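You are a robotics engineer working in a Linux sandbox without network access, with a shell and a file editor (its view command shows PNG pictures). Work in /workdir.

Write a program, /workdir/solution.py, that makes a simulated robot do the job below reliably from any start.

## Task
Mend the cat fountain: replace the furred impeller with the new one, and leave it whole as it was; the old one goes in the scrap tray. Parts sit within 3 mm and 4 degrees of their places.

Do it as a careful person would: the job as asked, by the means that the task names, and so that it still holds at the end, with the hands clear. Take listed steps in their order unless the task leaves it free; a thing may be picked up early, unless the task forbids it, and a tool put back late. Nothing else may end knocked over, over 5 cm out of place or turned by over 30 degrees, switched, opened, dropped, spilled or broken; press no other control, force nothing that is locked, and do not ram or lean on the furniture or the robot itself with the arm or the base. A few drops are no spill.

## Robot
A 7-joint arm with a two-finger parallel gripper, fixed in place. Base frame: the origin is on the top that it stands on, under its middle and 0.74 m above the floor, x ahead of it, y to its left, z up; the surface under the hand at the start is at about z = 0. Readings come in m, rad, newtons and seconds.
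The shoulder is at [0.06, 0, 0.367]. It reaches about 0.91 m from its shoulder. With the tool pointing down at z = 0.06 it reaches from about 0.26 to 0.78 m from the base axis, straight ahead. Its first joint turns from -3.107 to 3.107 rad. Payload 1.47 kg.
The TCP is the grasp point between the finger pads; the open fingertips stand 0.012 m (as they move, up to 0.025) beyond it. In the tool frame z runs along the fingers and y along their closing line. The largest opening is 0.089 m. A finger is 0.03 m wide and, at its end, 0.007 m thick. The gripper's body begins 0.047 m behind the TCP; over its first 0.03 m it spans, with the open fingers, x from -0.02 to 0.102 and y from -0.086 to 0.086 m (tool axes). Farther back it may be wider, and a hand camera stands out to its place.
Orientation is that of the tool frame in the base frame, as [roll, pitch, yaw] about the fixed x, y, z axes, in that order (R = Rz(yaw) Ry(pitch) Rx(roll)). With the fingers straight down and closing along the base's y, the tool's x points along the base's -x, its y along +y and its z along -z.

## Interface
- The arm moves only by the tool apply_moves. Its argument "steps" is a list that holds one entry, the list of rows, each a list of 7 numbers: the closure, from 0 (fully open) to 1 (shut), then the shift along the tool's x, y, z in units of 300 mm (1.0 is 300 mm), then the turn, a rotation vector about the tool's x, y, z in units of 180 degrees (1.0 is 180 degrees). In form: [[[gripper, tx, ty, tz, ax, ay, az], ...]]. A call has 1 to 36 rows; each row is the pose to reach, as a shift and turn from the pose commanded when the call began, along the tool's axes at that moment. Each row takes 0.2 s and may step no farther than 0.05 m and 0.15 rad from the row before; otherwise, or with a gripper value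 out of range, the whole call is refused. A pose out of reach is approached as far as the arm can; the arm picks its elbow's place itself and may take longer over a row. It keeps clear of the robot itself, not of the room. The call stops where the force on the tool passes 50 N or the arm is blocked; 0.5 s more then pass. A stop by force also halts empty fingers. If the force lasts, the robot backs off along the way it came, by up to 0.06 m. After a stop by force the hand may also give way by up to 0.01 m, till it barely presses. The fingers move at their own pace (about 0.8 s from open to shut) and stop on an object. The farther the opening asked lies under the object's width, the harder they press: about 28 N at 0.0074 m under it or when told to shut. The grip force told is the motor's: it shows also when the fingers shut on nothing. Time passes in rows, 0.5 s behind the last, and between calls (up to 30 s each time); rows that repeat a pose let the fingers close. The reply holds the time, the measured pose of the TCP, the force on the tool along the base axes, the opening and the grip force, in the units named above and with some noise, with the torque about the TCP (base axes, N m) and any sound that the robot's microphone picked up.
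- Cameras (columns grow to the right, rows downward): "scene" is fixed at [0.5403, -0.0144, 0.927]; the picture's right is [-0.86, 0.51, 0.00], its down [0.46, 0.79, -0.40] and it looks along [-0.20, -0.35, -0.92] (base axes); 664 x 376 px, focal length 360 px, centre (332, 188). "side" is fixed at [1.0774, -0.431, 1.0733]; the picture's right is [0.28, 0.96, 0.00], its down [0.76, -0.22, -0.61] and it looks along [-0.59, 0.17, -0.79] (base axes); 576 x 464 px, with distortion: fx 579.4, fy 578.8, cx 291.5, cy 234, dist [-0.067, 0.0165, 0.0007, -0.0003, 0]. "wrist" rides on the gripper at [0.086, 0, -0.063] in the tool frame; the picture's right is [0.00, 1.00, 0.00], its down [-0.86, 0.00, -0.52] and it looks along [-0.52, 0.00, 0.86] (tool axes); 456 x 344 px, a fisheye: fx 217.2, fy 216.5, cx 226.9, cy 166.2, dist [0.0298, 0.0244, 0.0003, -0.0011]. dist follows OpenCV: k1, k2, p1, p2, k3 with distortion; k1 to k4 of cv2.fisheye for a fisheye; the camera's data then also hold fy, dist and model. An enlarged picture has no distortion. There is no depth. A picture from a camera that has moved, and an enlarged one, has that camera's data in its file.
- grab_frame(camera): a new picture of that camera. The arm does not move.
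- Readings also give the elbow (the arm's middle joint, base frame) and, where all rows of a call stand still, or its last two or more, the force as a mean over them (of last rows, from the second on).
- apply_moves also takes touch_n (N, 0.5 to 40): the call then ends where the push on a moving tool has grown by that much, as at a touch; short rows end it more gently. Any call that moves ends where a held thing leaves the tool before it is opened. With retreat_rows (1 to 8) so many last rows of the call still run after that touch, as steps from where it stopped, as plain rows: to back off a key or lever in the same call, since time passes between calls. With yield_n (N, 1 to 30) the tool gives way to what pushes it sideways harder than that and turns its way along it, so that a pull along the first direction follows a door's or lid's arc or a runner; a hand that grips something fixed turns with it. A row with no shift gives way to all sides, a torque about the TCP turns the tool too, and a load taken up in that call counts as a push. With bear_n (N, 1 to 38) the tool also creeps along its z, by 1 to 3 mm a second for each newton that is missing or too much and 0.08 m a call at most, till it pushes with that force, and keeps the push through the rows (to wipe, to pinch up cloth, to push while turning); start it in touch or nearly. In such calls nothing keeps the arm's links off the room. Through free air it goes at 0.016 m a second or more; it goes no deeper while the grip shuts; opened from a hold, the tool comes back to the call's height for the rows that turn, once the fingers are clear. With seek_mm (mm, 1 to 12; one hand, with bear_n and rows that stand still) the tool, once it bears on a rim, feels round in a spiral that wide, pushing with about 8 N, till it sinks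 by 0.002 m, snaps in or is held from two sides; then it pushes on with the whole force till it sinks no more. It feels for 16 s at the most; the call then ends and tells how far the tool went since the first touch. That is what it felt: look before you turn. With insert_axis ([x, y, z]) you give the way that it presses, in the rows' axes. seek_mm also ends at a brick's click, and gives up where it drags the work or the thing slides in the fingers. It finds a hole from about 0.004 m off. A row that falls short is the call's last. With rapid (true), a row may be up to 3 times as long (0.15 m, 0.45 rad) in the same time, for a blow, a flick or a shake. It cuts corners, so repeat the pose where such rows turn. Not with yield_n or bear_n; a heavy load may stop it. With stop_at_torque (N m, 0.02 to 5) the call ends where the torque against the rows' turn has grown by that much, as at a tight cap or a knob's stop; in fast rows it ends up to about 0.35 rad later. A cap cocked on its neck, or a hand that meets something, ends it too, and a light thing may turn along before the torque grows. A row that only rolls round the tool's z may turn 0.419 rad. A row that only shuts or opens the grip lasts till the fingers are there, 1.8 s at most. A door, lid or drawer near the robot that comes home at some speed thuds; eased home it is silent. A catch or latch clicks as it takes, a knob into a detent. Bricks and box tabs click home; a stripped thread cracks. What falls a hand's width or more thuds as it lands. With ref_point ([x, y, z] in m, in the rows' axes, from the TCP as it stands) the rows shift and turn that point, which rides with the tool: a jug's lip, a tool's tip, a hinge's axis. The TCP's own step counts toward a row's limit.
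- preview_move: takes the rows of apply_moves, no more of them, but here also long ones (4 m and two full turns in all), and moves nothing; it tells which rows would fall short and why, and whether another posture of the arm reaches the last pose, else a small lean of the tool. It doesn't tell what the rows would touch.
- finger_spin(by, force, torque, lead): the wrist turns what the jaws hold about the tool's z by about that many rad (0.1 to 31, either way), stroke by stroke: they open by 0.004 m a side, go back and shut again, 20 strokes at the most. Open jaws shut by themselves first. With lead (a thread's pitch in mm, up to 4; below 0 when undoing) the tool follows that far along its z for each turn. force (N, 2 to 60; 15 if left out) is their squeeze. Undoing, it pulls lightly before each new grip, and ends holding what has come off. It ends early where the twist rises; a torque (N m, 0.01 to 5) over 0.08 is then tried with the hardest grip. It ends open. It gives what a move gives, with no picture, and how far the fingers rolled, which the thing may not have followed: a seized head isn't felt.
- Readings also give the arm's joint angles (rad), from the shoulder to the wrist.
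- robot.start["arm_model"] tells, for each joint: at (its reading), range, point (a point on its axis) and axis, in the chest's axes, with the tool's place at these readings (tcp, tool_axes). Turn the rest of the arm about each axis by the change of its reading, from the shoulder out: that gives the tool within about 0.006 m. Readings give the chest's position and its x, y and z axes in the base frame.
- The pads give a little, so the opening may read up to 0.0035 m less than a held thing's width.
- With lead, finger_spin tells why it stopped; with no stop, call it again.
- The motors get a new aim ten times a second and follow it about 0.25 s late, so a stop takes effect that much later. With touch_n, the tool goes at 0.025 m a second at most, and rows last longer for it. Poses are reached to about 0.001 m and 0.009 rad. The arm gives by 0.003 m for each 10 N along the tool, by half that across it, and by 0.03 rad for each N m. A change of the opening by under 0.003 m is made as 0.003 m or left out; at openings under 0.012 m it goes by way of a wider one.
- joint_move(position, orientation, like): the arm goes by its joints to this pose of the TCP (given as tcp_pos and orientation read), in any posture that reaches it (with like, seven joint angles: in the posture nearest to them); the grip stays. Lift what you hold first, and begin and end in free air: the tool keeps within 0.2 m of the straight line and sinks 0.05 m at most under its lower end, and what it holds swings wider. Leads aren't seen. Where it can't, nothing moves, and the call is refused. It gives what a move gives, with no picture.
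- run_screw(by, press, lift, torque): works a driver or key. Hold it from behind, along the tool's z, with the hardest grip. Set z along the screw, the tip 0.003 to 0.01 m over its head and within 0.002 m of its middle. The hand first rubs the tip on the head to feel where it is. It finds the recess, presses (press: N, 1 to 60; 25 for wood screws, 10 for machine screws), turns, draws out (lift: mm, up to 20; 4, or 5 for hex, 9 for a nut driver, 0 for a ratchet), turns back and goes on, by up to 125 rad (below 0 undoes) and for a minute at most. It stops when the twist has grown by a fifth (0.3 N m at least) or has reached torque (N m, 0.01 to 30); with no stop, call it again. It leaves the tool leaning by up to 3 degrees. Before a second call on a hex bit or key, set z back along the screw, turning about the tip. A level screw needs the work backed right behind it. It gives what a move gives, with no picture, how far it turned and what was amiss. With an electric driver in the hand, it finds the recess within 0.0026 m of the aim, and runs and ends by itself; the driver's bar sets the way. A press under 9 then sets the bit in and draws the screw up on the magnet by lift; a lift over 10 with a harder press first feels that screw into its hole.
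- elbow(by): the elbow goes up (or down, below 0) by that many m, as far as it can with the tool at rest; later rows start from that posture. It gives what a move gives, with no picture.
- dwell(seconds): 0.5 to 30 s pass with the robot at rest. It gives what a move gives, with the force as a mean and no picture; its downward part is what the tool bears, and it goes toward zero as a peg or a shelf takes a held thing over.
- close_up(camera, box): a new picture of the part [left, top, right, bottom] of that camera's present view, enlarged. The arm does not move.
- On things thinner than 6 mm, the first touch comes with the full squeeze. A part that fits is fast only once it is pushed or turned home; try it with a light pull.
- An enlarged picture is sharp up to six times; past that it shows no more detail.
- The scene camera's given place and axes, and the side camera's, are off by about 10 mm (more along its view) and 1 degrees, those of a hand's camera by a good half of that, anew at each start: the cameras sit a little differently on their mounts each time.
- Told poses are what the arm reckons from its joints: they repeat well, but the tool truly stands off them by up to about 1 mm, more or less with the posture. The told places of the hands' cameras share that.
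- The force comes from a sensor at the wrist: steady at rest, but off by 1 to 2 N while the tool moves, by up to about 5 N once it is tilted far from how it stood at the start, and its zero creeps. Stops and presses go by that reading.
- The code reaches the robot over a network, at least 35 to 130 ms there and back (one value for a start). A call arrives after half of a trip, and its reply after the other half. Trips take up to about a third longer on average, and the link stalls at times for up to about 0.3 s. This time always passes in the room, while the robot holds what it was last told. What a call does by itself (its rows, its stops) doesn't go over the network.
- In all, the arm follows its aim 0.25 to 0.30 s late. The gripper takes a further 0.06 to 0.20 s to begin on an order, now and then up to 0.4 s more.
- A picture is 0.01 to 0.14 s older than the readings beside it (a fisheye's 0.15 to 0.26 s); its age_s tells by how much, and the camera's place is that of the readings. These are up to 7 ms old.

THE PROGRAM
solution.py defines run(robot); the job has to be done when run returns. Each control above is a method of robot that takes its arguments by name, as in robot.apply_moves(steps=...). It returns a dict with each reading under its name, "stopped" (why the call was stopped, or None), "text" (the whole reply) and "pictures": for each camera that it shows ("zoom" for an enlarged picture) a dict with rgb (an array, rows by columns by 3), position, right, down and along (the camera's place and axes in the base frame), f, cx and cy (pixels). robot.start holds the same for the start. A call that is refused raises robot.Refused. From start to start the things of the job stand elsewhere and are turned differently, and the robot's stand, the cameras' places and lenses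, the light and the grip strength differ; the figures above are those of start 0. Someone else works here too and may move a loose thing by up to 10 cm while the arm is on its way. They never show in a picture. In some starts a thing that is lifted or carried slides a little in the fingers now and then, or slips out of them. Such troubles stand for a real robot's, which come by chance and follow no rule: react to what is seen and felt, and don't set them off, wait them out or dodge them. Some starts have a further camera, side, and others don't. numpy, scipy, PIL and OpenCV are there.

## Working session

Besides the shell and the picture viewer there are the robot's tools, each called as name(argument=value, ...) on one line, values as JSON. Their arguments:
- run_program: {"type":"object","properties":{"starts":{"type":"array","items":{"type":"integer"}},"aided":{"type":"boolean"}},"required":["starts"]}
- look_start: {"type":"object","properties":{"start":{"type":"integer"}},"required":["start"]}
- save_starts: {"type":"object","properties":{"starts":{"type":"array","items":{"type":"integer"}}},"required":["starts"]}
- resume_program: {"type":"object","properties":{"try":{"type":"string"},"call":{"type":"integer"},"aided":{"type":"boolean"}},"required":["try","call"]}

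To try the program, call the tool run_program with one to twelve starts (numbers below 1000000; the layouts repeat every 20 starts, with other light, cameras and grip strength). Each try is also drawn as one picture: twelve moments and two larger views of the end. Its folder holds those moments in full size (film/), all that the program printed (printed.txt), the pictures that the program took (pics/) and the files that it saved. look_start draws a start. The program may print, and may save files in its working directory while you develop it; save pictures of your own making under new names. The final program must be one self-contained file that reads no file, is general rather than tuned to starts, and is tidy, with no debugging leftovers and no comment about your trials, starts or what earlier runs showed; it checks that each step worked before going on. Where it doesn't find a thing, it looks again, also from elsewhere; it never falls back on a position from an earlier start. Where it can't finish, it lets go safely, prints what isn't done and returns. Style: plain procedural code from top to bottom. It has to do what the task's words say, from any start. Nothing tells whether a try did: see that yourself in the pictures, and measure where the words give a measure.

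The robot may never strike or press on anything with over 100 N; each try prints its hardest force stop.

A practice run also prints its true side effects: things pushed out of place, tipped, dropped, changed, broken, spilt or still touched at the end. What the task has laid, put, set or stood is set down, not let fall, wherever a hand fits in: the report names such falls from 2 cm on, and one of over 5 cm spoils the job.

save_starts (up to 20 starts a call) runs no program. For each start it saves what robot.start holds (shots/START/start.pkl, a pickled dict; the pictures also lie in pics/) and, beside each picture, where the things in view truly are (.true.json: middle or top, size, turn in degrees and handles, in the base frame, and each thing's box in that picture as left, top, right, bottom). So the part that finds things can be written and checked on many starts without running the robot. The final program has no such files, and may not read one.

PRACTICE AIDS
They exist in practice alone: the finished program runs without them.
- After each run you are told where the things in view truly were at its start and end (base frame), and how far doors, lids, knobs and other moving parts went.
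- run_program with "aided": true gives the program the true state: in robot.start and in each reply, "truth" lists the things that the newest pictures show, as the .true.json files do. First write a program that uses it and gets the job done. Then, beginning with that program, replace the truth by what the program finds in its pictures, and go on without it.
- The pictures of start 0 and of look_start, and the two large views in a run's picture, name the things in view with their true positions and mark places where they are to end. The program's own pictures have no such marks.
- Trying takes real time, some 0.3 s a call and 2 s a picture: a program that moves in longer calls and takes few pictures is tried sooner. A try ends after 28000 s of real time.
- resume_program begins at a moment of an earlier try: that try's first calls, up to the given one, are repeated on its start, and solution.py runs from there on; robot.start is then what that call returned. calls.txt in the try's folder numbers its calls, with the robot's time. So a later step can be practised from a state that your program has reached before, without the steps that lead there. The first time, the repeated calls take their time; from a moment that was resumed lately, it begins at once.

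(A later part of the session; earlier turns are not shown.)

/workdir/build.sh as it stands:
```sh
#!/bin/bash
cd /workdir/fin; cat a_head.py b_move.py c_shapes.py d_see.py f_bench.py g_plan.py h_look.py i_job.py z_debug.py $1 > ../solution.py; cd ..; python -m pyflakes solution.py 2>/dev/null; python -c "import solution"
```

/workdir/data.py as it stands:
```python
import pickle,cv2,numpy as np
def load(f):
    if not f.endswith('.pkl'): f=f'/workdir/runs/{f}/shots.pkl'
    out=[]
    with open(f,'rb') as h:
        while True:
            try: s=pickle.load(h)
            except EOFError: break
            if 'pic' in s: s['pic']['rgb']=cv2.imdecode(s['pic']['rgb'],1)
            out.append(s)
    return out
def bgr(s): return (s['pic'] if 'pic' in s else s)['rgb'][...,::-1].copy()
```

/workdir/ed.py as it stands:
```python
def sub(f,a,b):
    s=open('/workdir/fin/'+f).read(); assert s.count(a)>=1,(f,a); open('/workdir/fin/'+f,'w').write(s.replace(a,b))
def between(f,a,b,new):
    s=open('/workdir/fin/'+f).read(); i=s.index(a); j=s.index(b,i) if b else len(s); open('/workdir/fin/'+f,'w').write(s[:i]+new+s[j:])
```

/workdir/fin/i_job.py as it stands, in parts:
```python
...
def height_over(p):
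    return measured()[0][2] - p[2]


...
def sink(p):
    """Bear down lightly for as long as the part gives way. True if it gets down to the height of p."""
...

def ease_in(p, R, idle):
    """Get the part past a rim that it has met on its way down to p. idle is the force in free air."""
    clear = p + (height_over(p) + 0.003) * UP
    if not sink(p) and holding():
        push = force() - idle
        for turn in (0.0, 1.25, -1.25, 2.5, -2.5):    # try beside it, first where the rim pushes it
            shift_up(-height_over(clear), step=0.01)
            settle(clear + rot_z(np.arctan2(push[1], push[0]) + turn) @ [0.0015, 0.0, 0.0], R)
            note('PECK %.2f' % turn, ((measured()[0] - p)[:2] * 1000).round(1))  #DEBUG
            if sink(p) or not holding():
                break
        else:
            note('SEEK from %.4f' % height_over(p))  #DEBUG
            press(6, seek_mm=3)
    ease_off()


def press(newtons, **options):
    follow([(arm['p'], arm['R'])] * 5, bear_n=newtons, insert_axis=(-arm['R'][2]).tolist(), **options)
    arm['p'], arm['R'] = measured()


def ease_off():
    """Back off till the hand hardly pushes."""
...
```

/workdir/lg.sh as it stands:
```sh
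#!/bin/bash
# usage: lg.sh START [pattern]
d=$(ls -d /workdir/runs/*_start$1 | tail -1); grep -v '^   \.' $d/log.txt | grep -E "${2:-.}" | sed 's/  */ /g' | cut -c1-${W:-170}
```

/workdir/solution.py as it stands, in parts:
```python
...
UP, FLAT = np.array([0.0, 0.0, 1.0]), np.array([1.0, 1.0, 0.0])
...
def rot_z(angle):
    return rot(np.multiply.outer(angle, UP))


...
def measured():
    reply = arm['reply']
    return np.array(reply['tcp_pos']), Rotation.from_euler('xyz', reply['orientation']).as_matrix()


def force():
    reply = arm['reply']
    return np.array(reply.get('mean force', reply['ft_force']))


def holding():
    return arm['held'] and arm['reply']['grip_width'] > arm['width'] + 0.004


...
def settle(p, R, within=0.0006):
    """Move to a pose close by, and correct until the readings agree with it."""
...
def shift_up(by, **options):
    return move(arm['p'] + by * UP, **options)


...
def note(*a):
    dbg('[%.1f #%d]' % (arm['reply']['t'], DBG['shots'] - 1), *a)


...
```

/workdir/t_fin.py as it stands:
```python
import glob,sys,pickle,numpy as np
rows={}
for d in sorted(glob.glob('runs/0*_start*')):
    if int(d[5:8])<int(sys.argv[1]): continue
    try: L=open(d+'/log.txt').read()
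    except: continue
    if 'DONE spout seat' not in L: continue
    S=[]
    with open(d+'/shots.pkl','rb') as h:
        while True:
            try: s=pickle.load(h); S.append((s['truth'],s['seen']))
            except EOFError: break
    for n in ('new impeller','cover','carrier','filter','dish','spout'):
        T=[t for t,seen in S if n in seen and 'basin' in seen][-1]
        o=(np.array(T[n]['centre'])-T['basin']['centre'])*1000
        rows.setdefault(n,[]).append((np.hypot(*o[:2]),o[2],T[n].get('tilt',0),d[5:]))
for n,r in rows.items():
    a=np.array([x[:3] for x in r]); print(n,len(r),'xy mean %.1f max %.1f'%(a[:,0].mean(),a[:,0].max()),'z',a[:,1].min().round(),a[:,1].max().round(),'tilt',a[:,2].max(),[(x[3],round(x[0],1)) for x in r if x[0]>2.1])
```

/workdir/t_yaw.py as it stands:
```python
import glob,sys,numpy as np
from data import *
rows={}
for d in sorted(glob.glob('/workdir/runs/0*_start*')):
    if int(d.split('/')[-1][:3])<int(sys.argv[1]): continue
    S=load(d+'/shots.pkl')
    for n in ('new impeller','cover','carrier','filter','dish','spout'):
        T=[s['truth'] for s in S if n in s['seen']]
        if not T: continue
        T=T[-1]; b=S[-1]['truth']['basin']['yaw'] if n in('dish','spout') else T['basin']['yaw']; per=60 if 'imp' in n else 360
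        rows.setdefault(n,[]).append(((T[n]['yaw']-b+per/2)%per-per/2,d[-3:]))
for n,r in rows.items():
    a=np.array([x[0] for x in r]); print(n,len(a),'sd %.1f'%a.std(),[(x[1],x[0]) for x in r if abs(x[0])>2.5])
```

run_program(starts=[187,126,154,160,157,199,307,151,135,196], aided=true)

```text
start 187: the program ran to its end; ended at 494 s after 347 calls; force stops 0; side effects: none; picture: runs/034_start187/film.png
truly, at the start (base frame, m): fountain basin middle [0.363, 0.381, 0.036], turned -146.0 degrees; new impeller middle [0.414, 0.701, 0.014], turned -163.0 degrees; drinking dish middle [0.363, 0.381, 0.079], turned -146.0 degrees; flower spout middle [0.363, 0.381, 0.108], turned -146.0 degrees; scrap tray inside top [0.184, 0.156, 0.004], turned 45.0 degrees; jade cutting middle [0.114, 0.339, 0.094], turned 62.0 degrees; scrap tray middle [0.184, 0.156, 0.011], turned -135.0 degrees
truly, at the end (base frame, m): fountain basin middle [0.363, 0.381, 0.036], turned -146.0 degrees; new impeller middle [0.363, 0.381, 0.028], turned -86.0 degrees; drinking dish middle [0.363, 0.381, 0.079], turned -146.0 degrees; flower spout middle [0.364, 0.382, 0.108], turned -145.0 degrees; furred impeller middle [0.2, 0.171, 0.018], turned -136.0 degrees; scrap tray inside top [0.184, 0.156, 0.004], turned 45.0 degrees; jade cutting middle [0.114, 0.339, 0.094], turned 62.0 degrees
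t 494 {'PUSH': 1, 'search': 2}

start 126: the program ran to its end; ended at 507 s after 351 calls; force stops 0; side effects: none; picture: runs/034_start126/film.png
truly, at the start (base frame, m): fountain basin middle [0.443, -0.317, 0.036], turned 147.0 degrees; new impeller middle [0.613, -0.142, 0.014], turned 110.0 degrees; drinking dish middle [0.443, -0.317, 0.079], turned 147.0 degrees; flower spout middle [0.443, -0.317, 0.108], turned 147.0 degrees; scrap tray inside top [0.191, -0.078, 0.004], turned -45.0 degrees; cat fountain leaflet middle [0.267, -0.481, 0.133], turned 133.0 degrees; jade cutting middle [0.375, -0.007, 0.094], turned -27.0 degrees; scrap tray middle [0.191, -0.078, 0.011], turned 135.0 degrees; cedar ring middle [0.021, -0.191, 0.008], turned -136.0 degrees
truly, at the end (base frame, m): fountain basin middle [0.442, -0.315, 0.036], turned 147.0 degrees; new impeller middle [0.442, -0.314, 0.028], turned 87.0 degrees; drinking dish middle [0.442, -0.315, 0.079], turned 147.0 degrees; flower spout middle [0.442, -0.315, 0.108], turned 148.0 degrees; furred impeller middle [0.195, -0.082, 0.018], turned 135.0 degrees; scrap tray inside top [0.191, -0.078, 0.004], turned -45.0 degrees; cat fountain leaflet middle [0.267, -0.481, 0.133], turned 133.0 degrees
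t 507 {'AGAIN': 1, 'PUSH': 6, 'search': 3}

start 154: the program ran to its end; ended at 593 s after 341 calls; force stops 0; side effects: none; picture: runs/034_start154/film.png
truly, at the start (base frame, m): fountain basin middle [0.343, 0.352, 0.036], turned 111.0 degrees; new impeller middle [0.156, 0.472, 0.014], turned -159.0 degrees; drinking dish middle [0.343, 0.352, 0.079], turned 111.0 degrees; flower spout middle [0.343, 0.352, 0.108], turned 111.0 degrees; scrap tray inside top [0.18, 0.66, 0.004], turned -90.0 degrees; jade cutting middle [0.36, 0.58, 0.094], turned -73.0 degrees; cat fountain leaflet middle [-0.003, 0.442, 0.133], turned 93.0 degrees
truly, at the end (base frame, m): fountain basin middle [0.343, 0.35, 0.036], turned 111.0 degrees; new impeller middle [0.342, 0.35, 0.028], turned 109.0 degrees; drinking dish middle [0.344, 0.351, 0.079], turned 112.0 degrees; flower spout middle [0.343, 0.351, 0.108], turned 111.0 degrees; furred impeller middle [0.181, 0.66, 0.018], turned 60.0 degrees; scrap tray inside top [0.18, 0.66, 0.004], turned -90.0 degrees; jade cutting middle [0.36, 0.58, 0.094], turned -73.0 degrees
t 592 {'PUSH': 7, 'PECK': 1, 'search': 2}

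start 160: the program ran to its end; ended at 474 s after 311 calls; force stops 0; side effects: none; picture: runs/034_start160/film.png
truly, at the start (base frame, m): fountain basin middle [0.496, -0.318, 0.036], turned 74.0 degrees; new impeller middle [0.636, -0.213, 0.014], turned 44.0 degrees; drinking dish middle [0.496, -0.318, 0.079], turned 74.0 degrees; flower spout middle [0.496, -0.318, 0.108], turned 74.0 degrees; scrap tray inside top [0.226, -0.113, 0.004], turned -45.0 degrees; cat fountain leaflet middle [0.297, -0.47, 0.133], turned 132.0 degrees; scrap tray middle [0.226, -0.113, 0.011], turned 135.0 degrees; jade cutting middle [0.41, -0.043, 0.094], turned -27.0 degrees; cedar ring middle [0.057, -0.226, 0.008], turned -136.0 degrees
truly, at the end (base frame, m): fountain basin middle [0.497, -0.318, 0.036], turned 74.0 degrees; new impeller middle [0.496, -0.317, 0.028], turned 15.0 degrees; drinking dish middle [0.497, -0.318, 0.079], turned 74.0 degrees; flower spout middle [0.497, -0.318, 0.108], turned 73.0 degrees; furred impeller middle [0.243, -0.129, 0.018], turned 74.0 degrees; scrap tray inside top [0.226, -0.113, 0.004], turned -45.0 degrees; cat fountain leaflet middle [0.297, -0.47, 0.133], turned 132.0 degrees
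t 474 {'PUSH': 2, 'search': 2}

start 157: the program ran to its end; ended at 514 s after 335 calls; force stops 0; side effects: none; picture: runs/034_start157/film.png
truly, at the start (base frame, m): fountain basin middle [0.22, -0.593, 0.036], turned 116.0 degrees; new impeller middle [0.103, -0.774, 0.014], turned -84.0 degrees; drinking dish middle [0.22, -0.593, 0.079], turned 116.0 degrees; flower spout middle [0.22, -0.593, 0.108], turned 116.0 degrees; scrap tray inside top [0.13, -0.29, 0.004], turned -90.0 degrees; jade cutting middle [0.31, -0.37, 0.094], turned -73.0 degrees; scrap tray middle [0.13, -0.29, 0.011], turned 90.0 degrees
truly, at the end (base frame, m): fountain basin middle [0.219, -0.594, 0.036], turned 116.0 degrees; new impeller middle [0.219, -0.594, 0.028], turned -4.0 degrees; drinking dish middle [0.219, -0.594, 0.079], turned 116.0 degrees; flower spout middle [0.22, -0.594, 0.108], turned 118.0 degrees; furred impeller middle [0.128, -0.29, 0.018], turned 179.0 degrees; scrap tray inside top [0.13, -0.29, 0.004], turned -90.0 degrees; jade cutting middle [0.31, -0.37, 0.094], turned -73.0 degrees; cat fountain leaflet middle [-0.083, -0.625, 0.133], turned 86.0 degrees
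t 514 {'AGAIN': 1, 'PUSH': 3, 'left the tool': 1, 'search': 3}

start 199: the program ran to its end; ended at 593 s after 346 calls; force stops 0; side effects: none; picture: runs/034_start199/film.png
truly, at the start (base frame, m): fountain basin middle [0.448, 0.097, 0.036], turned -1.0 degrees; new impeller middle [0.227, -0.084, 0.014], turned -108.0 degrees; drinking dish middle [0.448, 0.097, 0.079], turned -1.0 degrees; flower spout middle [0.448, 0.097, 0.108], turned -1.0 degrees; scrap tray inside top [0.76, 0.12, 0.004], turned 180.0 degrees; jade cutting middle [0.68, -0.06, 0.094], turned -163.0 degrees
truly, at the end (base frame, m): fountain basin middle [0.448, 0.098, 0.036], turned -1.0 degrees; new impeller middle [0.448, 0.097, 0.028], turned -61.0 degrees; drinking dish middle [0.449, 0.098, 0.079], turned 0.0 degrees; flower spout middle [0.449, 0.098, 0.108], turned -1.0 degrees; furred impeller middle [0.76, 0.12, 0.018], turned 90.0 degrees; scrap tray inside top [0.76, 0.12, 0.004], turned 180.0 degrees; cat fountain leaflet middle [0.48, 0.398, 0.133], turned 7.0 degrees
t 593 {'AGAIN': 1, 'PUSH': 2, 'search': 3}

start 307: the program ran to its end; ended at 536 s after 366 calls; force stops 0; side effects: none; picture: runs/034_start307/film.png
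truly, at the start (base frame, m): fountain basin middle [0.363, 0.381, 0.036], turned -146.0 degrees; new impeller middle [0.414, 0.701, 0.014], turned -163.0 degrees; drinking dish middle [0.363, 0.381, 0.079], turned -146.0 degrees; flower spout middle [0.363, 0.381, 0.108], turned -146.0 degrees; scrap tray inside top [0.184, 0.156, 0.004], turned 45.0 degrees; jade cutting middle [0.114, 0.339, 0.094], turned 62.0 degrees; scrap tray middle [0.184, 0.156, 0.011], turned -135.0 degrees; cat fountain leaflet middle [0.541, 0.111, 0.133], turned -133.0 degrees
truly, at the end (base frame, m): fountain basin middle [0.356, 0.378, 0.036], turned -147.0 degrees; new impeller middle [0.356, 0.377, 0.028], turned 96.0 degrees; drinking dish middle [0.355, 0.378, 0.079], turned -146.0 degrees; flower spout middle [0.356, 0.377, 0.108], turned -146.0 degrees; furred impeller middle [0.199, 0.171, 0.018], turned -136.0 degrees; scrap tray inside top [0.184, 0.156, 0.004], turned 45.0 degrees; jade cutting middle [0.114, 0.339, 0.094], turned 62.0 degrees
t 536 {'PUSH': 14, 'PECK': 5, 'SEEK': 1, 'search': 2}

start 151: the program ran to its end; ended at 521 s after 352 calls; force stops 0; side effects: none; picture: runs/034_start151/film.png
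truly, at the start (base frame, m): fountain basin middle [0.408, -0.346, 0.036], turned 120.0 degrees; new impeller middle [0.651, -0.251, 0.014], turned -162.0 degrees; drinking dish middle [0.408, -0.346, 0.079], turned 120.0 degrees; flower spout middle [0.408, -0.346, 0.108], turned 120.0 degrees; scrap tray inside top [0.191, -0.148, 0.004], turned -45.0 degrees; jade cutting middle [0.375, -0.078, 0.094], turned -27.0 degrees; scrap tray middle [0.191, -0.148, 0.011], turned 135.0 degrees
truly, at the end (base frame, m): fountain basin middle [0.408, -0.346, 0.036], turned 120.0 degrees; new impeller middle [0.408, -0.346, 0.028], turned -119.0 degrees; drinking dish middle [0.409, -0.347, 0.079], turned 119.0 degrees; flower spout middle [0.409, -0.347, 0.108], turned 119.0 degrees; furred impeller middle [0.206, -0.164, 0.018], turned 135.0 degrees; scrap tray inside top [0.191, -0.148, 0.004], turned -45.0 degrees; cat fountain leaflet middle [0.168, -0.481, 0.133], turned 131.0 degrees; jade cutting middle [0.375, -0.078, 0.094], turned -27.0 degrees
t 521 {'AGAIN': 2, 'PUSH': 2, 'left the tool': 2, 'search': 4}

start 135: the program ran to its end; ended at 490 s after 341 calls; force stops 0; side effects: none; picture: runs/034_start135/film.png
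truly, at the start (base frame, m): fountain basin middle [0.527, -0.262, 0.036], turned 122.0 degrees; new impeller middle [0.362, -0.289, 0.014], turned 109.0 degrees; drinking dish middle [0.527, -0.262, 0.079], turned 122.0 degrees; flower spout middle [0.527, -0.262, 0.108], turned 122.0 degrees; scrap tray inside top [0.191, -0.148, 0.004], turned -45.0 degrees; jade cutting middle [0.375, -0.078, 0.094], turned -27.0 degrees; cat fountain leaflet middle [0.323, -0.509, 0.133], turned 121.0 degrees; scrap tray middle [0.191, -0.148, 0.011], turned 135.0 degrees
truly, at the end (base frame, m): fountain basin middle [0.527, -0.262, 0.036], turned 122.0 degrees; new impeller middle [0.526, -0.262, 0.028], turned 2.0 degrees; drinking dish middle [0.527, -0.262, 0.079], turned 122.0 degrees; flower spout middle [0.527, -0.262, 0.108], turned 122.0 degrees; furred impeller middle [0.19, -0.147, 0.018], turned 135.0 degrees; scrap tray inside top [0.191, -0.148, 0.004], turned -45.0 degrees; jade cutting middle [0.375, -0.078, 0.094], turned -27.0 degrees
t 490 {'PUSH': 5, 'PECK': 1, 'search': 2}

start 196: the program ran to its end; ended at 475 s after 322 calls; force stops 0; side effects: none; picture: runs/034_start196/film.png
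truly, at the start (base frame, m): fountain basin middle [0.417, -0.438, 0.036], turned 136.0 degrees; new impeller middle [0.436, -0.596, 0.014], turned 157.0 degrees; drinking dish middle [0.417, -0.438, 0.079], turned 136.0 degrees; flower spout middle [0.417, -0.438, 0.108], turned 136.0 degrees; scrap tray inside top [0.085, -0.325, 0.004], turned -45.0 degrees; jade cutting middle [0.269, -0.255, 0.094], turned -27.0 degrees; scrap tray middle [0.085, -0.325, 0.011], turned 135.0 degrees
truly, at the end (base frame, m): fountain basin middle [0.418, -0.439, 0.036], turned 137.0 degrees; drinking dish middle [0.418, -0.439, 0.079], turned 137.0 degrees; flower spout middle [0.418, -0.439, 0.108], turned 136.0 degrees; furred impeller middle [0.085, -0.324, 0.018], turned 45.0 degrees; scrap tray inside top [0.085, -0.325, 0.004], turned -45.0 degrees; jade cutting middle [0.269, -0.255, 0.094], turned -27.0 degrees
t 475 {'PUSH': 2, 'search': 2}
```

```bash
cd /workdir; for s in 307 154 135 126; do echo == $s; ./lg.sh $s 'PUSH|PECK|SEEK|SET .* seat|AGAIN'; done; ./lg.sh 307 | grep -B6 -m1 PECK; ./lg.sh 151 'AGAIN|search';  ./lg.sh 199 'AGAIN|search'; python t_fin.py 034; python t_yaw.py 034
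```

```text
== 307
[304.4 #43] SET new impeller seat -0.0000
[334.8 #47] PUSH from 0.0023 to 0.0017 [0.4 0.9] [1.32 0.73 4.96]
[338.4 #47] SET cover seat 0.0025
[382.9 #51] PUSH from 0.0051 to 0.0051 [0.2 0.6] [-0.69 -1.28 4.66]
[385.1 #51] PECK 0.00 [-1.1 -0.8]
[386.7 #51] PUSH from 0.0076 to 0.0050 [-0.8 -0.9] [-0.05 0.14 3.95]
[388.4 #51] PUSH from 0.0050 to 0.0050 [-0.9 -1.2] [-0.11 0.33 4.77]
[393.0 #51] PECK 1.25 [ 0.1 -1.3]
[394.7 #51] PUSH from 0.0073 to 0.0049 [ 0.3 -1. ] [-2.54 0.63 4.23]
[396.3 #51] PUSH from 0.0049 to 0.0049 [ 0.3 -1. ] [-2.6 0.76 4.63]
[401.0 #51] PECK -1.25 [-1.5 0. ]
[402.6 #51] PUSH from 0.0081 to 0.0051 [-0.6 0.8] [-0.63 -2.09 4.6 ]
[404.2 #51] PUSH from 0.0051 to 0.0051 [-0.7 0.8] [ 0.11 -2.31 4.97]
[408.9 #51] PECK 2.50 [0.6 0. ]
[410.6 #51] PUSH from 0.0074 to 0.0047 [1.3 0.6] [-4.18 -2.18 3.96]
[412.2 #51] PUSH from 0.0047 to 0.0047 [1.4 0.7] [-4.42 -2.69 5.6 ]
[416.9 #51] PECK -2.50 [0.5 1.1]
[418.5 #51] PUSH from 0.0078 to 0.0047 [0.7 1.2] [-0.69 -3. 3.92]
[420.1 #51] PUSH from 0.0047 to 0.0047 [0.7 1.2] [-1.14 -3.26 5.02]
[420.1 #51] SEEK from 0.0047
[440.9 #51] SET carrier seat 0.0037
[470.7 #55] SET filter seat -0.0003
[500.3 #59] SET dish seat -0.0002
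[524.5 #63] PUSH from 0.0156 to 0.0047 [-0. -0.2] [ 0.49 -0.25 0.15]
[526.1 #63] PUSH from 0.0047 to 0.0008 [0.3 0.5] [-0.57 -1.94 4.67]
[528.5 #63] SET spout seat 0.0008
== 154
[369.2 #43] PUSH from 0.0124 to 0.0049 [-0.3 -0.1] [-0.89 -0.03 1.19]
[370.8 #43] PUSH from 0.0049 to -0.0002 [-0.4 -0.2] [-2.84 -0.15 1.93]
[373.4 #43] SET new impeller seat 0.0008
[415.1 #47] SET cover seat 0.0011
[463.9 #51] SET carrier seat -0.0001
[498.9 #55] SET filter seat 0.0005
[529.2 #59] PUSH from 0.0164 to 0.0100 [-0.2 -0.1] [-1.24 -1.49 0.56]
[530.9 #59] PUSH from 0.0100 to 0.0008 [-0.5 0.1] [-1.48 -1.43 -0.32]
[530.9 #59] SET dish seat 0.0008
[574.2 #63] PUSH from 0.0137 to 0.0130 [-0.9 -0.7] [-2.93 -2.06 5.03]
[579.2 #63] PECK 0.00 [-1. -1.]
[580.8 #63] PUSH from 0.0167 to 0.0045 [-0.9 -1.3] [-0.22 0.03 -0.01]
[582.5 #63] PUSH from 0.0045 to -0.0006 [-0.9 -1. ] [-2.17 -2.01 4.62]
[585.1 #63] SET spout seat -0.0006
== 135
[310.5 #43] PUSH from 0.0121 to 0.0119 [ 0.4 -0.2] [-2.16 1.41 5.47]
[315.1 #43] PECK 0.00 [-1.4 0.9]
[316.7 #43] PUSH from 0.0145 to 0.0042 [-0.4 0.6] [ 0.47 -0.14 0.41]
[318.3 #43] PUSH from 0.0042 to -0.0005 [0.1 0.1] [-0.82 0.53 4.01]
[321.9 #43] SET new impeller seat -0.0002
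[352.4 #47] SET cover seat 0.0003
[392.9 #51] SET carrier seat -0.0005
[423.3 #55] SET filter seat -0.0009
[452.4 #59] SET dish seat -0.0007
[480.4 #63] PUSH from 0.0117 to 0.0052 [-0.4 0.4] [-2.42 0.49 1.26]
[482.0 #63] PUSH from 0.0052 to -0.0006 [-0.4 0. ] [-2.5 0.54 1.16]
[483.2 #63] SET spout seat -0.0007
== 126
[311.5 #43] SET new impeller seat 0.0002
[340.1 #47] PUSH from 0.0042 to 0.0010 [ 0.7 -0.8] [0.29 0.36 3.73]
[343.6 #47] SET cover seat 0.0014
[385.4 #51] PUSH from 0.0550 to 0.0439 [0.2 0. ] [-0.43 0.59 -0.45]
[387.0 #51] PUSH from 0.0439 to 0.0314 [0.2 0.2] [-0.34 0.44 -0.51]
[388.5 #51] PUSH from 0.0314 to 0.0196 [-0. 0.1] [-0.21 0.37 -0.55]
[390.1 #51] PUSH from 0.0196 to 0.0077 [0.1 0.4] [-0.23 0.47 -0.43]
[391.7 #51] PUSH from 0.0077 to -0.0001 [ 0.4 -0.2] [-1.31 1.15 2.01]
[394.0 #51] SET carrier seat -0.0001
[422.9 #55] SET filter seat -0.0009
[449.9 #59] SET dish seat -0.0002
[458.6 #61] AGAIN spout seat spout
[500.2 #68] SET spout seat -0.0004
[356.5 #48] travel level 0.147 short 0.000
[362.9 #49] confirm carrier sup 0.97 moved [ 0.2 0.1 -0. ] ERR [-0.6 -1.3 -0.0] yaw -0 tilt 0/0
[369.3 #50] confirm carrier sup 0.98 moved [-0.4 -0.2 0. ] ERR [-1.0 -1.5 0.0] yaw -0 tilt 0/0
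[372.0 #50] travel level 0.152 short 0.000
[375.5 #51] in hand carrier sup 0.99 slid [ 0.2 -0.4 0.1] [ 0.1 -0.1 0. ] ERR [-0.9 -1.4 -0.2] yaw -0 tilt 0/0
[382.9 #51] PUSH from 0.0051 to 0.0051 [0.2 0.6] [-0.69 -1.28 4.66]
[385.1 #51] PECK 0.00 [-1.1 -0.8]
[59.5 #12] search tray [ 0.199 -0.151 0.011] best 0.87 ERR [0.6 0.9 0.4] yaw -0 tilt 1/0
[77.2 #14] search new impeller [ 0.654 -0.251 0.014] best 0.84 ERR [0.2 -0.7 -1.1] yaw 0 tilt 1/0
[390.8 #54] AGAIN filter seat filter
[403.0 #58] search filter [ 0.609 -0.386 0.03 ] best 0.69 ERR [1.7 -0.6 -0.4] yaw -0 tilt 1/0
[423.2 #60] AGAIN filter seat filter
[435.4 #64] search filter [ 0.613 -0.389 0.03 ] best 0.68 ERR [1.0 0.2 -0.2] yaw -0 tilt 0/0
[70.0 #12] search tray [0.763 0.118 0.011] best 0.89 ERR [-2.1 1.2 4.9] yaw -0 tilt 0/0
[87.2 #14] search new impeller [ 0.228 -0.082 0.014] best 0.88 ERR [0.6 -0.1 1.0] yaw 0 tilt 0/0
[521.3 #61] AGAIN spout seat spout
[542.5 #65] search spout [0.133 0.39 0.028] best 0.81 ERR [-0.0 -0.6 -1.3] yaw 1 tilt 4/0
new impeller 10 xy mean 0.7 max 1.4 z -8.0 -8.0 tilt 0.0 []
cover 10 xy mean 0.0 max 0.0 z 28.0 28.0 tilt 0.0 []
carrier 10 xy mean 1.0 max 1.4 z 29.0 29.0 tilt 0.0 []
filter 10 xy mean 1.1 max 2.2 z 28.0 28.0 tilt 0.0 [('034_start154', np.float64(2.2))]
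dish 10 xy mean 0.5 max 1.4 z 43.0 43.0 tilt 0.0 []
spout 10 xy mean 0.7 max 1.4 z 72.0 72.0 tilt 0.0 []
new impeller 10 sd 1.2 [('307', 3.0)]
cover 10 sd 0.9 []
carrier 10 sd 0.4 []
filter 10 sd 0.6 []
dish 10 sd 0.6 []
spout 10 sd 1.0 []
```

```bash
cd /workdir; python - <<'E'
from ed import *
between('i_job.py','def ease_in(p, R, idle):','def press(newtons','''def ease_in(p, R, idle, thorough):
    """Get the part past a rim that it has met on its way down to p. idle is the force in free air.

    It is lifted and tried beside that place: where the rim pushes it, and if thorough, all around and by feel.
    """
    clear = p + (height_over(p) + 0.003) * UP
    down = sink(p)
    push = force() - idle
    for turn in (0.0, 1.25, -1.25, 2.5, -2.5) if thorough else (0.0,):
        if down or not holding():
            break
        shift_up(-height_over(clear), step=0.01)
        settle(clear + rot_z(np.arctan2(push[1], push[0]) + turn) @ [0.0015, 0.0, 0.0], R)
        note('PECK %.2f' % turn, ((measured()[0] - p)[:2] * 1000).round(1))  #DEBUG
        down = sink(p)
    if thorough and not down and holding():
        note('SEEK from %.4f' % height_over(p))  #DEBUG
        press(6, seek_mm=3)
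    ease_off()


''')
sub('i_job.py',"ease_in(p, R, idle)\n","ease_in(p, R, idle, thorough=attempt > 0)\n")
E
./build.sh; sed -n '/^def put_down/,/^def put_aside/p' solution.py
```

```text
def put_down(end, goal):
    """Carry the held part over its place, lower it till it rests there, and let go."""
    name = arm['held']
    base = {'bench': None, 'tray': 'tray', 'seat': 'pump' if name == 'cover' else seated[-1]}[goal]
    in_sight = base and name not in DISCS
    p, R = tool_for(end, arm['grasp'])
    travel(over(p + 0.012 * UP, R, end[0], carried(arm['width'])) + 0.01 * UP, R)
    for attempt in range(2):
        if not holding():
            break
        view = look(np.vstack([surroundings(name, held_pose()), surroundings(base, where[base]) if base else end[0]]))
        check_grasp(view)
        if in_sight:
            offset = end[0] - where[base][0]
            confirm(base, view)
            end = where[base][0] + offset, end[1]
        p, R = tool_for(end, arm['grasp'])
        hover = over(p + 0.012 * UP, R, end[0], carried(arm['width']))
        settle(hover, R)
        idle = force()
        touched = lower(p)
        if touched and goal == 'seat':
            ease_in(p, R, idle, thorough=attempt > 0)
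        note('SET', name, goal, '%.4f' % height_over(p))  #DEBUG
        down = touched and height_over(p) < (0.004 if goal == 'seat' else 0.006 + 0.014 * attempt)
        if down and holding() and ((name, goal) != ('cover', 'seat') or snap_home()):
            let_go()
            where[name] = where[name][0] * FLAT + end[0][2] * UP, end[1]
            if goal == 'seat':
                seated.append(name)
            return
        move(hover, step=0.01, rest=2, touch_n=10)
    shun(end[0])
    raise Again(base or name)


def put_aside():
```

run_program(starts=[307,312,313,314,315,316,317,318,319,320,322,323], aided=true)

```text
start 307: the program ran to its end; ended at 530 s after 361 calls; force stops 0; side effects: none; picture: runs/035_start307/film.png
truly, at the start (base frame, m): fountain basin middle [0.363, 0.381, 0.036], turned -146.0 degrees; new impeller middle [0.414, 0.701, 0.014], turned -163.0 degrees; drinking dish middle [0.363, 0.381, 0.079], turned -146.0 degrees; flower spout middle [0.363, 0.381, 0.108], turned -146.0 degrees; scrap tray inside top [0.184, 0.156, 0.004], turned 45.0 degrees; jade cutting middle [0.114, 0.339, 0.094], turned 62.0 degrees; scrap tray middle [0.184, 0.156, 0.011], turned -135.0 degrees; cat fountain leaflet middle [0.541, 0.111, 0.133], turned -133.0 degrees
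truly, at the end (base frame, m): fountain basin middle [0.363, 0.38, 0.036], turned -146.0 degrees; new impeller middle [0.363, 0.38, 0.028], turned 153.0 degrees; drinking dish middle [0.363, 0.38, 0.079], turned -146.0 degrees; flower spout middle [0.363, 0.381, 0.108], turned -146.0 degrees; furred impeller middle [0.199, 0.171, 0.018], turned -137.0 degrees; scrap tray inside top [0.184, 0.156, 0.004], turned 45.0 degrees; jade cutting middle [0.114, 0.339, 0.094], turned 62.0 degrees
t 530 {'AGAIN': 1, 'PUSH': 3, 'search': 3}

start 312: the program ran to its end; ended at 509 s after 320 calls; force stops 0; side effects: none; picture: runs/035_start312/film.png
truly, at the start (base frame, m): fountain basin middle [0.325, -0.539, 0.036], turned 166.0 degrees; new impeller middle [0.49, -0.592, 0.014], turned -176.0 degrees; drinking dish middle [0.325, -0.539, 0.079], turned 166.0 degrees; flower spout middle [0.325, -0.539, 0.108], turned 166.0 degrees; scrap tray inside top [0.085, -0.325, 0.004], turned -45.0 degrees; jade cutting middle [0.269, -0.255, 0.094], turned -27.0 degrees
truly, at the end (base frame, m): fountain basin middle [0.324, -0.54, 0.036], turned 166.0 degrees; new impeller middle [0.325, -0.54, 0.028], turned 166.0 degrees; drinking dish middle [0.324, -0.541, 0.079], turned 165.0 degrees; flower spout middle [0.324, -0.54, 0.108], turned 166.0 degrees; furred impeller middle [0.086, -0.325, 0.018], turned 105.0 degrees; scrap tray inside top [0.085, -0.325, 0.004], turned -45.0 degrees; jade cutting middle [0.269, -0.255, 0.094], turned -27.0 degrees
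t 508 {'PUSH': 7, 'search': 2}

start 313: the program ran to its end; ended at 486 s after 333 calls; force stops 0; side effects: none; picture: runs/035_start313/film.png
truly, at the start (base frame, m): fountain basin middle [0.582, -0.282, 0.036], turned -171.0 degrees; new impeller middle [0.545, -0.465, 0.014], turned -35.0 degrees; drinking dish middle [0.582, -0.282, 0.079], turned -171.0 degrees; flower spout middle [0.582, -0.282, 0.108], turned -171.0 degrees; scrap tray inside top [0.262, -0.148, 0.004], turned -45.0 degrees; jade cutting middle [0.445, -0.078, 0.094], turned -27.0 degrees; scrap tray middle [0.262, -0.148, 0.011], turned 135.0 degrees; cat fountain leaflet middle [0.275, -0.525, 0.133], turned 135.0 degrees
truly, at the end (base frame, m): fountain basin middle [0.581, -0.282, 0.036], turned -171.0 degrees; new impeller middle [0.581, -0.283, 0.028], turned 67.0 degrees; drinking dish middle [0.582, -0.283, 0.079], turned -171.0 degrees; flower spout middle [0.582, -0.283, 0.108], turned -171.0 degrees; furred impeller middle [0.26, -0.15, 0.018], turned -75.0 degrees; scrap tray inside top [0.262, -0.148, 0.004], turned -45.0 degrees; jade cutting middle [0.445, -0.078, 0.094], turned -27.0 degrees
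t 486 {'AGAIN': 1, 'PUSH': 4, 'PECK': 1, 'search': 3}

start 314: the program ran to its end; ended at 527 s after 326 calls; force stops 0; side effects: none; picture: runs/035_start314/film.png
truly, at the start (base frame, m): fountain basin middle [0.343, 0.352, 0.036], turned 111.0 degrees; new impeller middle [0.156, 0.472, 0.014], turned -159.0 degrees; drinking dish middle [0.343, 0.352, 0.079], turned 111.0 degrees; flower spout middle [0.343, 0.352, 0.108], turned 111.0 degrees; scrap tray inside top [0.18, 0.66, 0.004], turned -90.0 degrees; cat fountain leaflet middle [-0.003, 0.442, 0.133], turned 93.0 degrees
truly, at the end (base frame, m): fountain basin middle [0.343, 0.352, 0.036], turned 111.0 degrees; new impeller middle [0.343, 0.352, 0.028], turned 110.0 degrees; drinking dish middle [0.344, 0.353, 0.079], turned 111.0 degrees; flower spout middle [0.343, 0.353, 0.108], turned 110.0 degrees; furred impeller middle [0.18, 0.662, 0.018], turned -114.0 degrees; scrap tray inside top [0.18, 0.66, 0.004], turned -90.0 degrees; jade cutting middle [0.36, 0.58, 0.094], turned -73.0 degrees
t 527 {'PUSH': 3, 'search': 2}

start 315: the program ran to its end; ended at 475 s after 323 calls; force stops 0; side effects: none; picture: runs/035_start315/film.png
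truly, at the start (base frame, m): fountain basin middle [0.527, -0.262, 0.036], turned 122.0 degrees; new impeller middle [0.362, -0.289, 0.014], turned 109.0 degrees; drinking dish middle [0.527, -0.262, 0.079], turned 122.0 degrees; flower spout middle [0.527, -0.262, 0.108], turned 122.0 degrees; scrap tray inside top [0.191, -0.148, 0.004], turned -45.0 degrees; jade cutting middle [0.375, -0.078, 0.094], turned -27.0 degrees
truly, at the end (base frame, m): fountain basin middle [0.527, -0.262, 0.036], turned 122.0 degrees; new impeller middle [0.527, -0.262, 0.028], turned 2.0 degrees; drinking dish middle [0.528, -0.262, 0.079], turned 123.0 degrees; flower spout middle [0.528, -0.262, 0.108], turned 122.0 degrees; furred impeller middle [0.191, -0.148, 0.018], turned 135.0 degrees; scrap tray inside top [0.191, -0.148, 0.004], turned -45.0 degrees; jade cutting middle [0.375, -0.078, 0.094], turned -27.0 degrees
t 474 {'PUSH': 2, 'search': 2}

start 316: the program ran to its end; ended at 451 s after 317 calls; force stops 0; side effects: none; picture: runs/035_start316/film.png
truly, at the start (base frame, m): fountain basin middle [0.417, -0.438, 0.036], turned 136.0 degrees; new impeller middle [0.436, -0.596, 0.014], turned 157.0 degrees; drinking dish middle [0.417, -0.438, 0.079], turned 136.0 degrees; flower spout middle [0.417, -0.438, 0.108], turned 136.0 degrees; scrap tray inside top [0.085, -0.325, 0.004], turned -45.0 degrees; jade cutting middle [0.269, -0.255, 0.094], turned -27.0 degrees
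truly, at the end (base frame, m): fountain basin middle [0.418, -0.438, 0.036], turned 137.0 degrees; new impeller middle [0.418, -0.438, 0.028], turned -164.0 degrees; drinking dish middle [0.419, -0.438, 0.079], turned 136.0 degrees; flower spout middle [0.418, -0.438, 0.108], turned 138.0 degrees; furred impeller middle [0.086, -0.324, 0.018], turned 44.0 degrees; scrap tray inside top [0.085, -0.325, 0.004], turned -45.0 degrees; jade cutting middle [0.269, -0.255, 0.094], turned -27.0 degrees
t 451 {'PUSH': 3, 'search': 2}

start 317: the program ran to its end; ended at 501 s after 318 calls; force stops 0; side effects: none; picture: runs/035_start317/film.png
truly, at the start (base frame, m): fountain basin middle [0.22, -0.593, 0.036], turned 116.0 degrees; new impeller middle [0.103, -0.774, 0.014], turned -84.0 degrees; drinking dish middle [0.22, -0.593, 0.079], turned 116.0 degrees; flower spout middle [0.22, -0.593, 0.108], turned 116.0 degrees; scrap tray inside top [0.13, -0.29, 0.004], turned -90.0 degrees; jade cutting middle [0.31, -0.37, 0.094], turned -73.0 degrees; scrap tray middle [0.13, -0.29, 0.011], turned 90.0 degrees
truly, at the end (base frame, m): fountain basin middle [0.219, -0.594, 0.036], turned 116.0 degrees; new impeller middle [0.219, -0.594, 0.028], turned -2.0 degrees; drinking dish middle [0.219, -0.593, 0.079], turned 116.0 degrees; flower spout middle [0.219, -0.594, 0.108], turned 116.0 degrees; furred impeller middle [0.129, -0.29, 0.018], turned 179.0 degrees; scrap tray inside top [0.13, -0.29, 0.004], turned -90.0 degrees; jade cutting middle [0.31, -0.37, 0.094], turned -73.0 degrees; cat fountain leaflet middle [-0.083, -0.625, 0.133], turned 86.0 degrees
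t 501 {'PUSH': 1, 'search': 2}

start 318: the program ran to its end; ended at 474 s after 312 calls; force stops 0; side effects: none; picture: runs/035_start318/film.png
truly, at the start (base frame, m): fountain basin middle [0.424, -0.294, 0.036], turned 136.0 degrees; new impeller middle [0.243, -0.257, 0.014], turned -158.0 degrees; drinking dish middle [0.424, -0.294, 0.079], turned 136.0 degrees; flower spout middle [0.424, -0.294, 0.108], turned 136.0 degrees; scrap tray inside top [0.085, -0.184, 0.004], turned -45.0 degrees; cat fountain leaflet middle [0.236, -0.495, 0.133], turned 126.0 degrees; jade cutting middle [0.269, -0.113, 0.094], turned -27.0 degrees; scrap tray middle [0.085, -0.184, 0.011], turned 135.0 degrees
truly, at the end (base frame, m): fountain basin middle [0.424, -0.294, 0.036], turned 136.0 degrees; new impeller middle [0.424, -0.294, 0.028], turned -168.0 degrees; drinking dish middle [0.425, -0.293, 0.079], turned 136.0 degrees; flower spout middle [0.425, -0.294, 0.108], turned 136.0 degrees; furred impeller middle [0.082, -0.181, 0.018], turned 89.0 degrees; scrap tray inside top [0.085, -0.184, 0.004], turned -45.0 degrees; cat fountain leaflet middle [0.236, -0.495, 0.133], turned 126.0 degrees; jade cutting middle [0.269, -0.113, 0.094], turned -27.0 degrees
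t 474 {'search': 2, "robot's body": 1}

start 319: the program ran to its end; ended at 513 s after 319 calls; force stops 0; side effects: none; picture: runs/035_start319/film.png
truly, at the start (base frame, m): fountain basin middle [0.448, 0.097, 0.036], turned -1.0 degrees; new impeller middle [0.227, -0.084, 0.014], turned -108.0 degrees; drinking dish middle [0.448, 0.097, 0.079], turned -1.0 degrees; flower spout middle [0.448, 0.097, 0.108], turned -1.0 degrees; scrap tray inside top [0.76, 0.12, 0.004], turned 180.0 degrees; cat fountain leaflet middle [0.48, 0.398, 0.133], turned 7.0 degrees
truly, at the end (base frame, m): fountain basin middle [0.449, 0.097, 0.036], turned -1.0 degrees; new impeller middle [0.449, 0.096, 0.028], turned -61.0 degrees; drinking dish middle [0.448, 0.096, 0.079], turned -1.0 degrees; flower spout middle [0.449, 0.097, 0.108], turned -1.0 degrees; furred impeller middle [0.759, 0.121, 0.018], turned 92.0 degrees; scrap tray inside top [0.76, 0.12, 0.004], turned 180.0 degrees; cat fountain leaflet middle [0.48, 0.398, 0.133], turned 7.0 degrees
t 513 {'PUSH': 5, 'search': 2}

start 320: the program ran to its end; ended at 481 s after 331 calls; force stops 0; side effects: none; picture: runs/035_start320/film.png
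truly, at the start (base frame, m): fountain basin middle [0.496, -0.318, 0.036], turned 74.0 degrees; new impeller middle [0.636, -0.213, 0.014], turned 44.0 degrees; drinking dish middle [0.496, -0.318, 0.079], turned 74.0 degrees; flower spout middle [0.496, -0.318, 0.108], turned 74.0 degrees; scrap tray inside top [0.226, -0.113, 0.004], turned -45.0 degrees; cat fountain leaflet middle [0.297, -0.47, 0.133], turned 132.0 degrees; scrap tray middle [0.226, -0.113, 0.011], turned 135.0 degrees; jade cutting middle [0.41, -0.043, 0.094], turned -27.0 degrees; cedar ring middle [0.057, -0.226, 0.008], turned -136.0 degrees
truly, at the end (base frame, m): fountain basin middle [0.496, -0.318, 0.036], turned 74.0 degrees; new impeller middle [0.496, -0.318, 0.028], turned 73.0 degrees; drinking dish middle [0.496, -0.318, 0.079], turned 73.0 degrees; flower spout middle [0.496, -0.318, 0.108], turned 73.0 degrees; furred impeller middle [0.242, -0.129, 0.018], turned 75.0 degrees; scrap tray inside top [0.226, -0.113, 0.004], turned -45.0 degrees; cat fountain leaflet middle [0.297, -0.47, 0.133], turned 132.0 degrees
t 481 {'PUSH': 6, 'PECK': 2, 'search': 2}

start 322: the program ran to its end; ended at 525 s after 351 calls; force stops 0; side effects: none; picture: runs/035_start322/film.png
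truly, at the start (base frame, m): fountain basin middle [0.173, -0.491, 0.036], turned 59.0 degrees; new impeller middle [0.204, -0.655, 0.014], turned -109.0 degrees; drinking dish middle [0.173, -0.491, 0.079], turned 59.0 degrees; flower spout middle [0.173, -0.491, 0.108], turned 59.0 degrees; scrap tray inside top [0.08, -0.19, 0.004], turned -90.0 degrees; jade cutting middle [0.26, -0.27, 0.094], turned -73.0 degrees
truly, at the end (base frame, m): fountain basin middle [0.172, -0.491, 0.036], turned 59.0 degrees; new impeller middle [0.172, -0.491, 0.028], turned -60.0 degrees; drinking dish middle [0.173, -0.491, 0.079], turned 59.0 degrees; flower spout middle [0.173, -0.491, 0.108], turned 59.0 degrees; furred impeller middle [0.078, -0.187, 0.018], turned 31.0 degrees; scrap tray inside top [0.08, -0.19, 0.004], turned -90.0 degrees; jade cutting middle [0.26, -0.27, 0.094], turned -73.0 degrees; cat fountain leaflet middle [-0.121, -0.576, 0.133], turned 96.0 degrees
t 525 {'AGAIN': 2, 'PUSH': 4, 'PECK': 1, 'left the tool': 2, 'search': 4}

start 323: the program ran to its end; ended at 467 s after 323 calls; force stops 0; side effects: none; picture: runs/035_start323/film.png
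truly, at the start (base frame, m): fountain basin middle [0.485, -0.378, 0.036], turned -172.0 degrees; new impeller middle [0.58, -0.578, 0.014], turned -168.0 degrees; drinking dish middle [0.485, -0.378, 0.079], turned -172.0 degrees; flower spout middle [0.485, -0.378, 0.108], turned -172.0 degrees; scrap tray inside top [0.191, -0.148, 0.004], turned -45.0 degrees; jade cutting middle [0.375, -0.078, 0.094], turned -27.0 degrees; scrap tray middle [0.191, -0.148, 0.011], turned 135.0 degrees
truly, at the end (base frame, m): fountain basin middle [0.485, -0.38, 0.036], turned -173.0 degrees; new impeller middle [0.485, -0.38, 0.028], turned -117.0 degrees; drinking dish middle [0.486, -0.381, 0.079], turned -173.0 degrees; flower spout middle [0.486, -0.38, 0.108], turned -173.0 degrees; furred impeller middle [0.207, -0.164, 0.018], turned -165.0 degrees; scrap tray inside top [0.191, -0.148, 0.004], turned -45.0 degrees; cat fountain leaflet middle [0.206, -0.455, 0.133], turned 137.0 degrees
t 467 {'PUSH': 7, 'PECK': 1, 'search': 2}
```

```bash
cd /workdir; python t_fin.py 035; python t_yaw.py 035; grep -B3 -A3 "robot's body" runs/035_start318/log.txt | cut -c1-330; for s in 307 313 322; do ./lg.sh $s 'AGAIN|search'; done; for s in 313 320 322 323; do ./lg.sh $s | grep -B1 -A4 PECK; done
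```

```text
new impeller 12 xy mean 0.3 max 1.0 z -8.0 -8.0 tilt 0.0 []
cover 12 xy mean 0.0 max 0.0 z 28.0 28.0 tilt 0.0 []
carrier 12 xy mean 0.9 max 1.4 z 29.0 29.0 tilt 0.0 []
filter 12 xy mean 0.9 max 1.4 z 28.0 28.0 tilt 0.0 []
dish 12 xy mean 1.0 max 1.4 z 43.0 43.0 tilt 0.0 []
spout 12 xy mean 0.6 max 1.4 z 72.0 72.0 tilt 0.0 []
new impeller 12 sd 1.7 [('318', -4.0), ('323', -4.0)]
cover 12 sd 0.7 []
carrier 12 sd 0.4 []
filter 12 sd 0.6 []
dish 12 sd 0.6 []
spout 12 sd 0.5 []
   . 272.9 [0.0887, -0.1829, 0.0761] F [-0.2, 0.11, -0.17] w 0.022 28.4 q [-1.6, -0.1, 0.2, 3.1, -0.5, 0.3, -0.4] 
   . 274.2 [0.09, -0.1831, 0.0762] F [-0.3, 0.11, -0.08] w 0.022 28.2 q [-1.6, -0.1, 0.2, 3.1, -0.6, 0.3, -0.3] 
   . 275.4 [0.0899, -0.183, 0.0762] F [-0.32, 0.1, -0.03] w 0.022 27.8 q [-1.6, -0.1, 0.2, 3.1, -0.6, 0.3, -0.3] 
   . 276.8 [0.0893, -0.1828, 0.0585] F [-0.3, 0.2, 0.0] w 0.022 27.8 q [-1.6, 0.1, 0.1, 3.0, -0.9, 0.2, -0.1]  out of reach, approached as far as the arm can: row 1 (row 1: the arm would meet the robot's body; short by 0.007 m and 0.0 rad)
[276.8 #39] SET old impeller tray 0.0120
   . 278.6 [0.0892, -0.1818, 0.0768] F [-0.21, 0.1, -0.2] w 0.022 27.7 q [-1.6, -0.1, 0.2, 3.1, -0.6, 0.3, -0.3] 
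[278.6 #40] in hand old impeller sup 0.89 slid [-0.  -0.2  0.5] [-12.6  -0.8 -60.2] ERR [-0.2 1.8 0.4] yaw 0 tilt 1/1
[59.3 #12] search tray [0.177 0.16 0.011] best 0.79 ERR [0.2 -0.7 4.7] yaw 0 tilt 0/0
[78.8 #14] search new impeller [0.412 0.7 0.014] best 0.88 ERR [-0.1 -2.7 -0.4] yaw -0 tilt 0/0
[287.6 #41] AGAIN new impeller seat new impeller
[302.9 #45] search new impeller [0.469 0.698 0.014] best 0.88 ERR [-1.1 -2.5 0.9] yaw 0 tilt 0/0
[57.1 #12] search tray [ 0.268 -0.153 0.011] best 0.91 ERR [0.1 -0.0 1.1] yaw 0 tilt 0/0
[66.6 #14] search new impeller [ 0.548 -0.468 0.014] best 0.84 ERR [0.3 0.1 1.5] yaw 2 tilt 0/0
[319.1 #44] AGAIN cover seat cover
[331.5 #48] search cover [ 0.618 -0.492 0.044] best 0.91 ERR [-0.5 1.1 1.4] yaw 0 tilt 0/0
[61.5 #12] search tray [ 0.078 -0.187 0.011] best 0.79 ERR [-0.6 2.0 1.4] yaw 0 tilt 0/0
[74.2 #14] search new impeller [ 0.203 -0.657 0.014] best 0.85 ERR [-0.1 -0.6 0.6] yaw 1 tilt 1/0
[184.3 #28] AGAIN carrier bench carrier
[197.1 #32] search carrier [ 0.172 -0.492 0.03 ] best 0.90 ERR [0.8 -0.6 -0.1] yaw 0 tilt 1/0
[428.3 #58] AGAIN filter seat filter
[440.9 #62] search filter [ 0.053 -0.352 0.03 ] best 0.94 ERR [0.2 0.3 -1.6] yaw -0 tilt 0/0
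[305.7 #42] PUSH from 0.0124 to 0.0124 [-0. 0.3] [-3.05 1.68 5.68]
[310.3 #42] PECK 0.00 [-1.3 0.5]
[311.9 #42] PUSH from 0.0146 to 0.0009 [-1.3 0.9] [ 0.41 0.04 -0.21]
[311.9 #42] SET new impeller seat 0.0009
[315.4 #43] confirm new impeller sup 0.83 moved [ 1.2 -0.8 0. ] ERR [-0.4 0.9 -0.5] yaw 1 tilt 0/0
[315.4 #43] DONE new impeller seat ERR [-0.4 0.9 -0.5] yaw 1 tilt 0/0
[306.4 #43] PUSH from 0.0117 to 0.0117 [-0.3 -0.3] [-2.72 2.03 5.93]
[309.8 #43] PECK 0.00 [-1.2 0.7]
[311.4 #43] PUSH from 0.0143 to 0.0033 [-0.9 0.5] [0.09 0.08 0.26]
[312.9 #43] PUSH from 0.0033 to -0.0005 [0. 0.2] [-0.97 0.68 4.48]
[315.3 #43] SET new impeller seat -0.0006
[318.6 #44] confirm new impeller sup 0.94 moved [-0. -0.5 0. ] ERR [-0.1 0.1 -0.5] yaw 2 tilt 0/0
--
[464.5 #63] PUSH from 0.0136 to 0.0135 [-0. 0.1] [-3.18 2.77 5.33]
[467.8 #63] PECK 0.00 [-0.9 0.8]
[469.4 #63] PUSH from 0.0163 to 0.0046 [-0.6 1.2] [-0.08 0.11 0.03]
[471.0 #63] PUSH from 0.0046 to -0.0006 [-0.5 0.8] [-1.69 1.2 4.44]
[474.6 #63] SET spout seat -0.0004
[477.7 #64] confirm spout sup 0.96 moved [-0.4 -0.2 -0. ] ERR [-0.0 0.2 -0.5] yaw 0 tilt 0/0
[326.5 #47] PUSH from 0.0113 to 0.0111 [ 0.5 -0.2] [-0.36 2.96 5.38]
[331.4 #47] PECK 0.00 [0. 1.4]
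[333.1 #47] PUSH from 0.0141 to -0.0001 [-0.1 1.1] [ 0. -0.24 -0.7 ]
[333.1 #47] SET new impeller seat -0.0001
[336.7 #48] confirm new impeller sup 0.93 moved [-0.2 -0.5 0. ] ERR [-0.4 0.2 -0.5] yaw -1 tilt 0/0
[336.7 #48] DONE new impeller seat ERR [-0.5 0.2 -0.5] yaw -1 tilt 0/0
[292.3 #43] PUSH from 0.0129 to 0.0130 [ 0. -0.] [-3.35 2.4 5.75]
[297.1 #43] PECK 0.00 [-1.2 1.6]
[298.8 #43] PUSH from 0.0162 to 0.0033 [-0.9 0.9] [ 0.01 -0.68 -0.13]
[300.5 #43] PUSH from 0.0033 to 0.0012 [-0.7 0.7] [-1.43 0.41 5.33]
[303.0 #43] SET new impeller seat 0.0012
[306.4 #44] confirm new impeller sup 0.97 moved [0.4 0.1 0. ] ERR [-0.6 -1.3 -0.5] yaw 1 tilt 0/0
```

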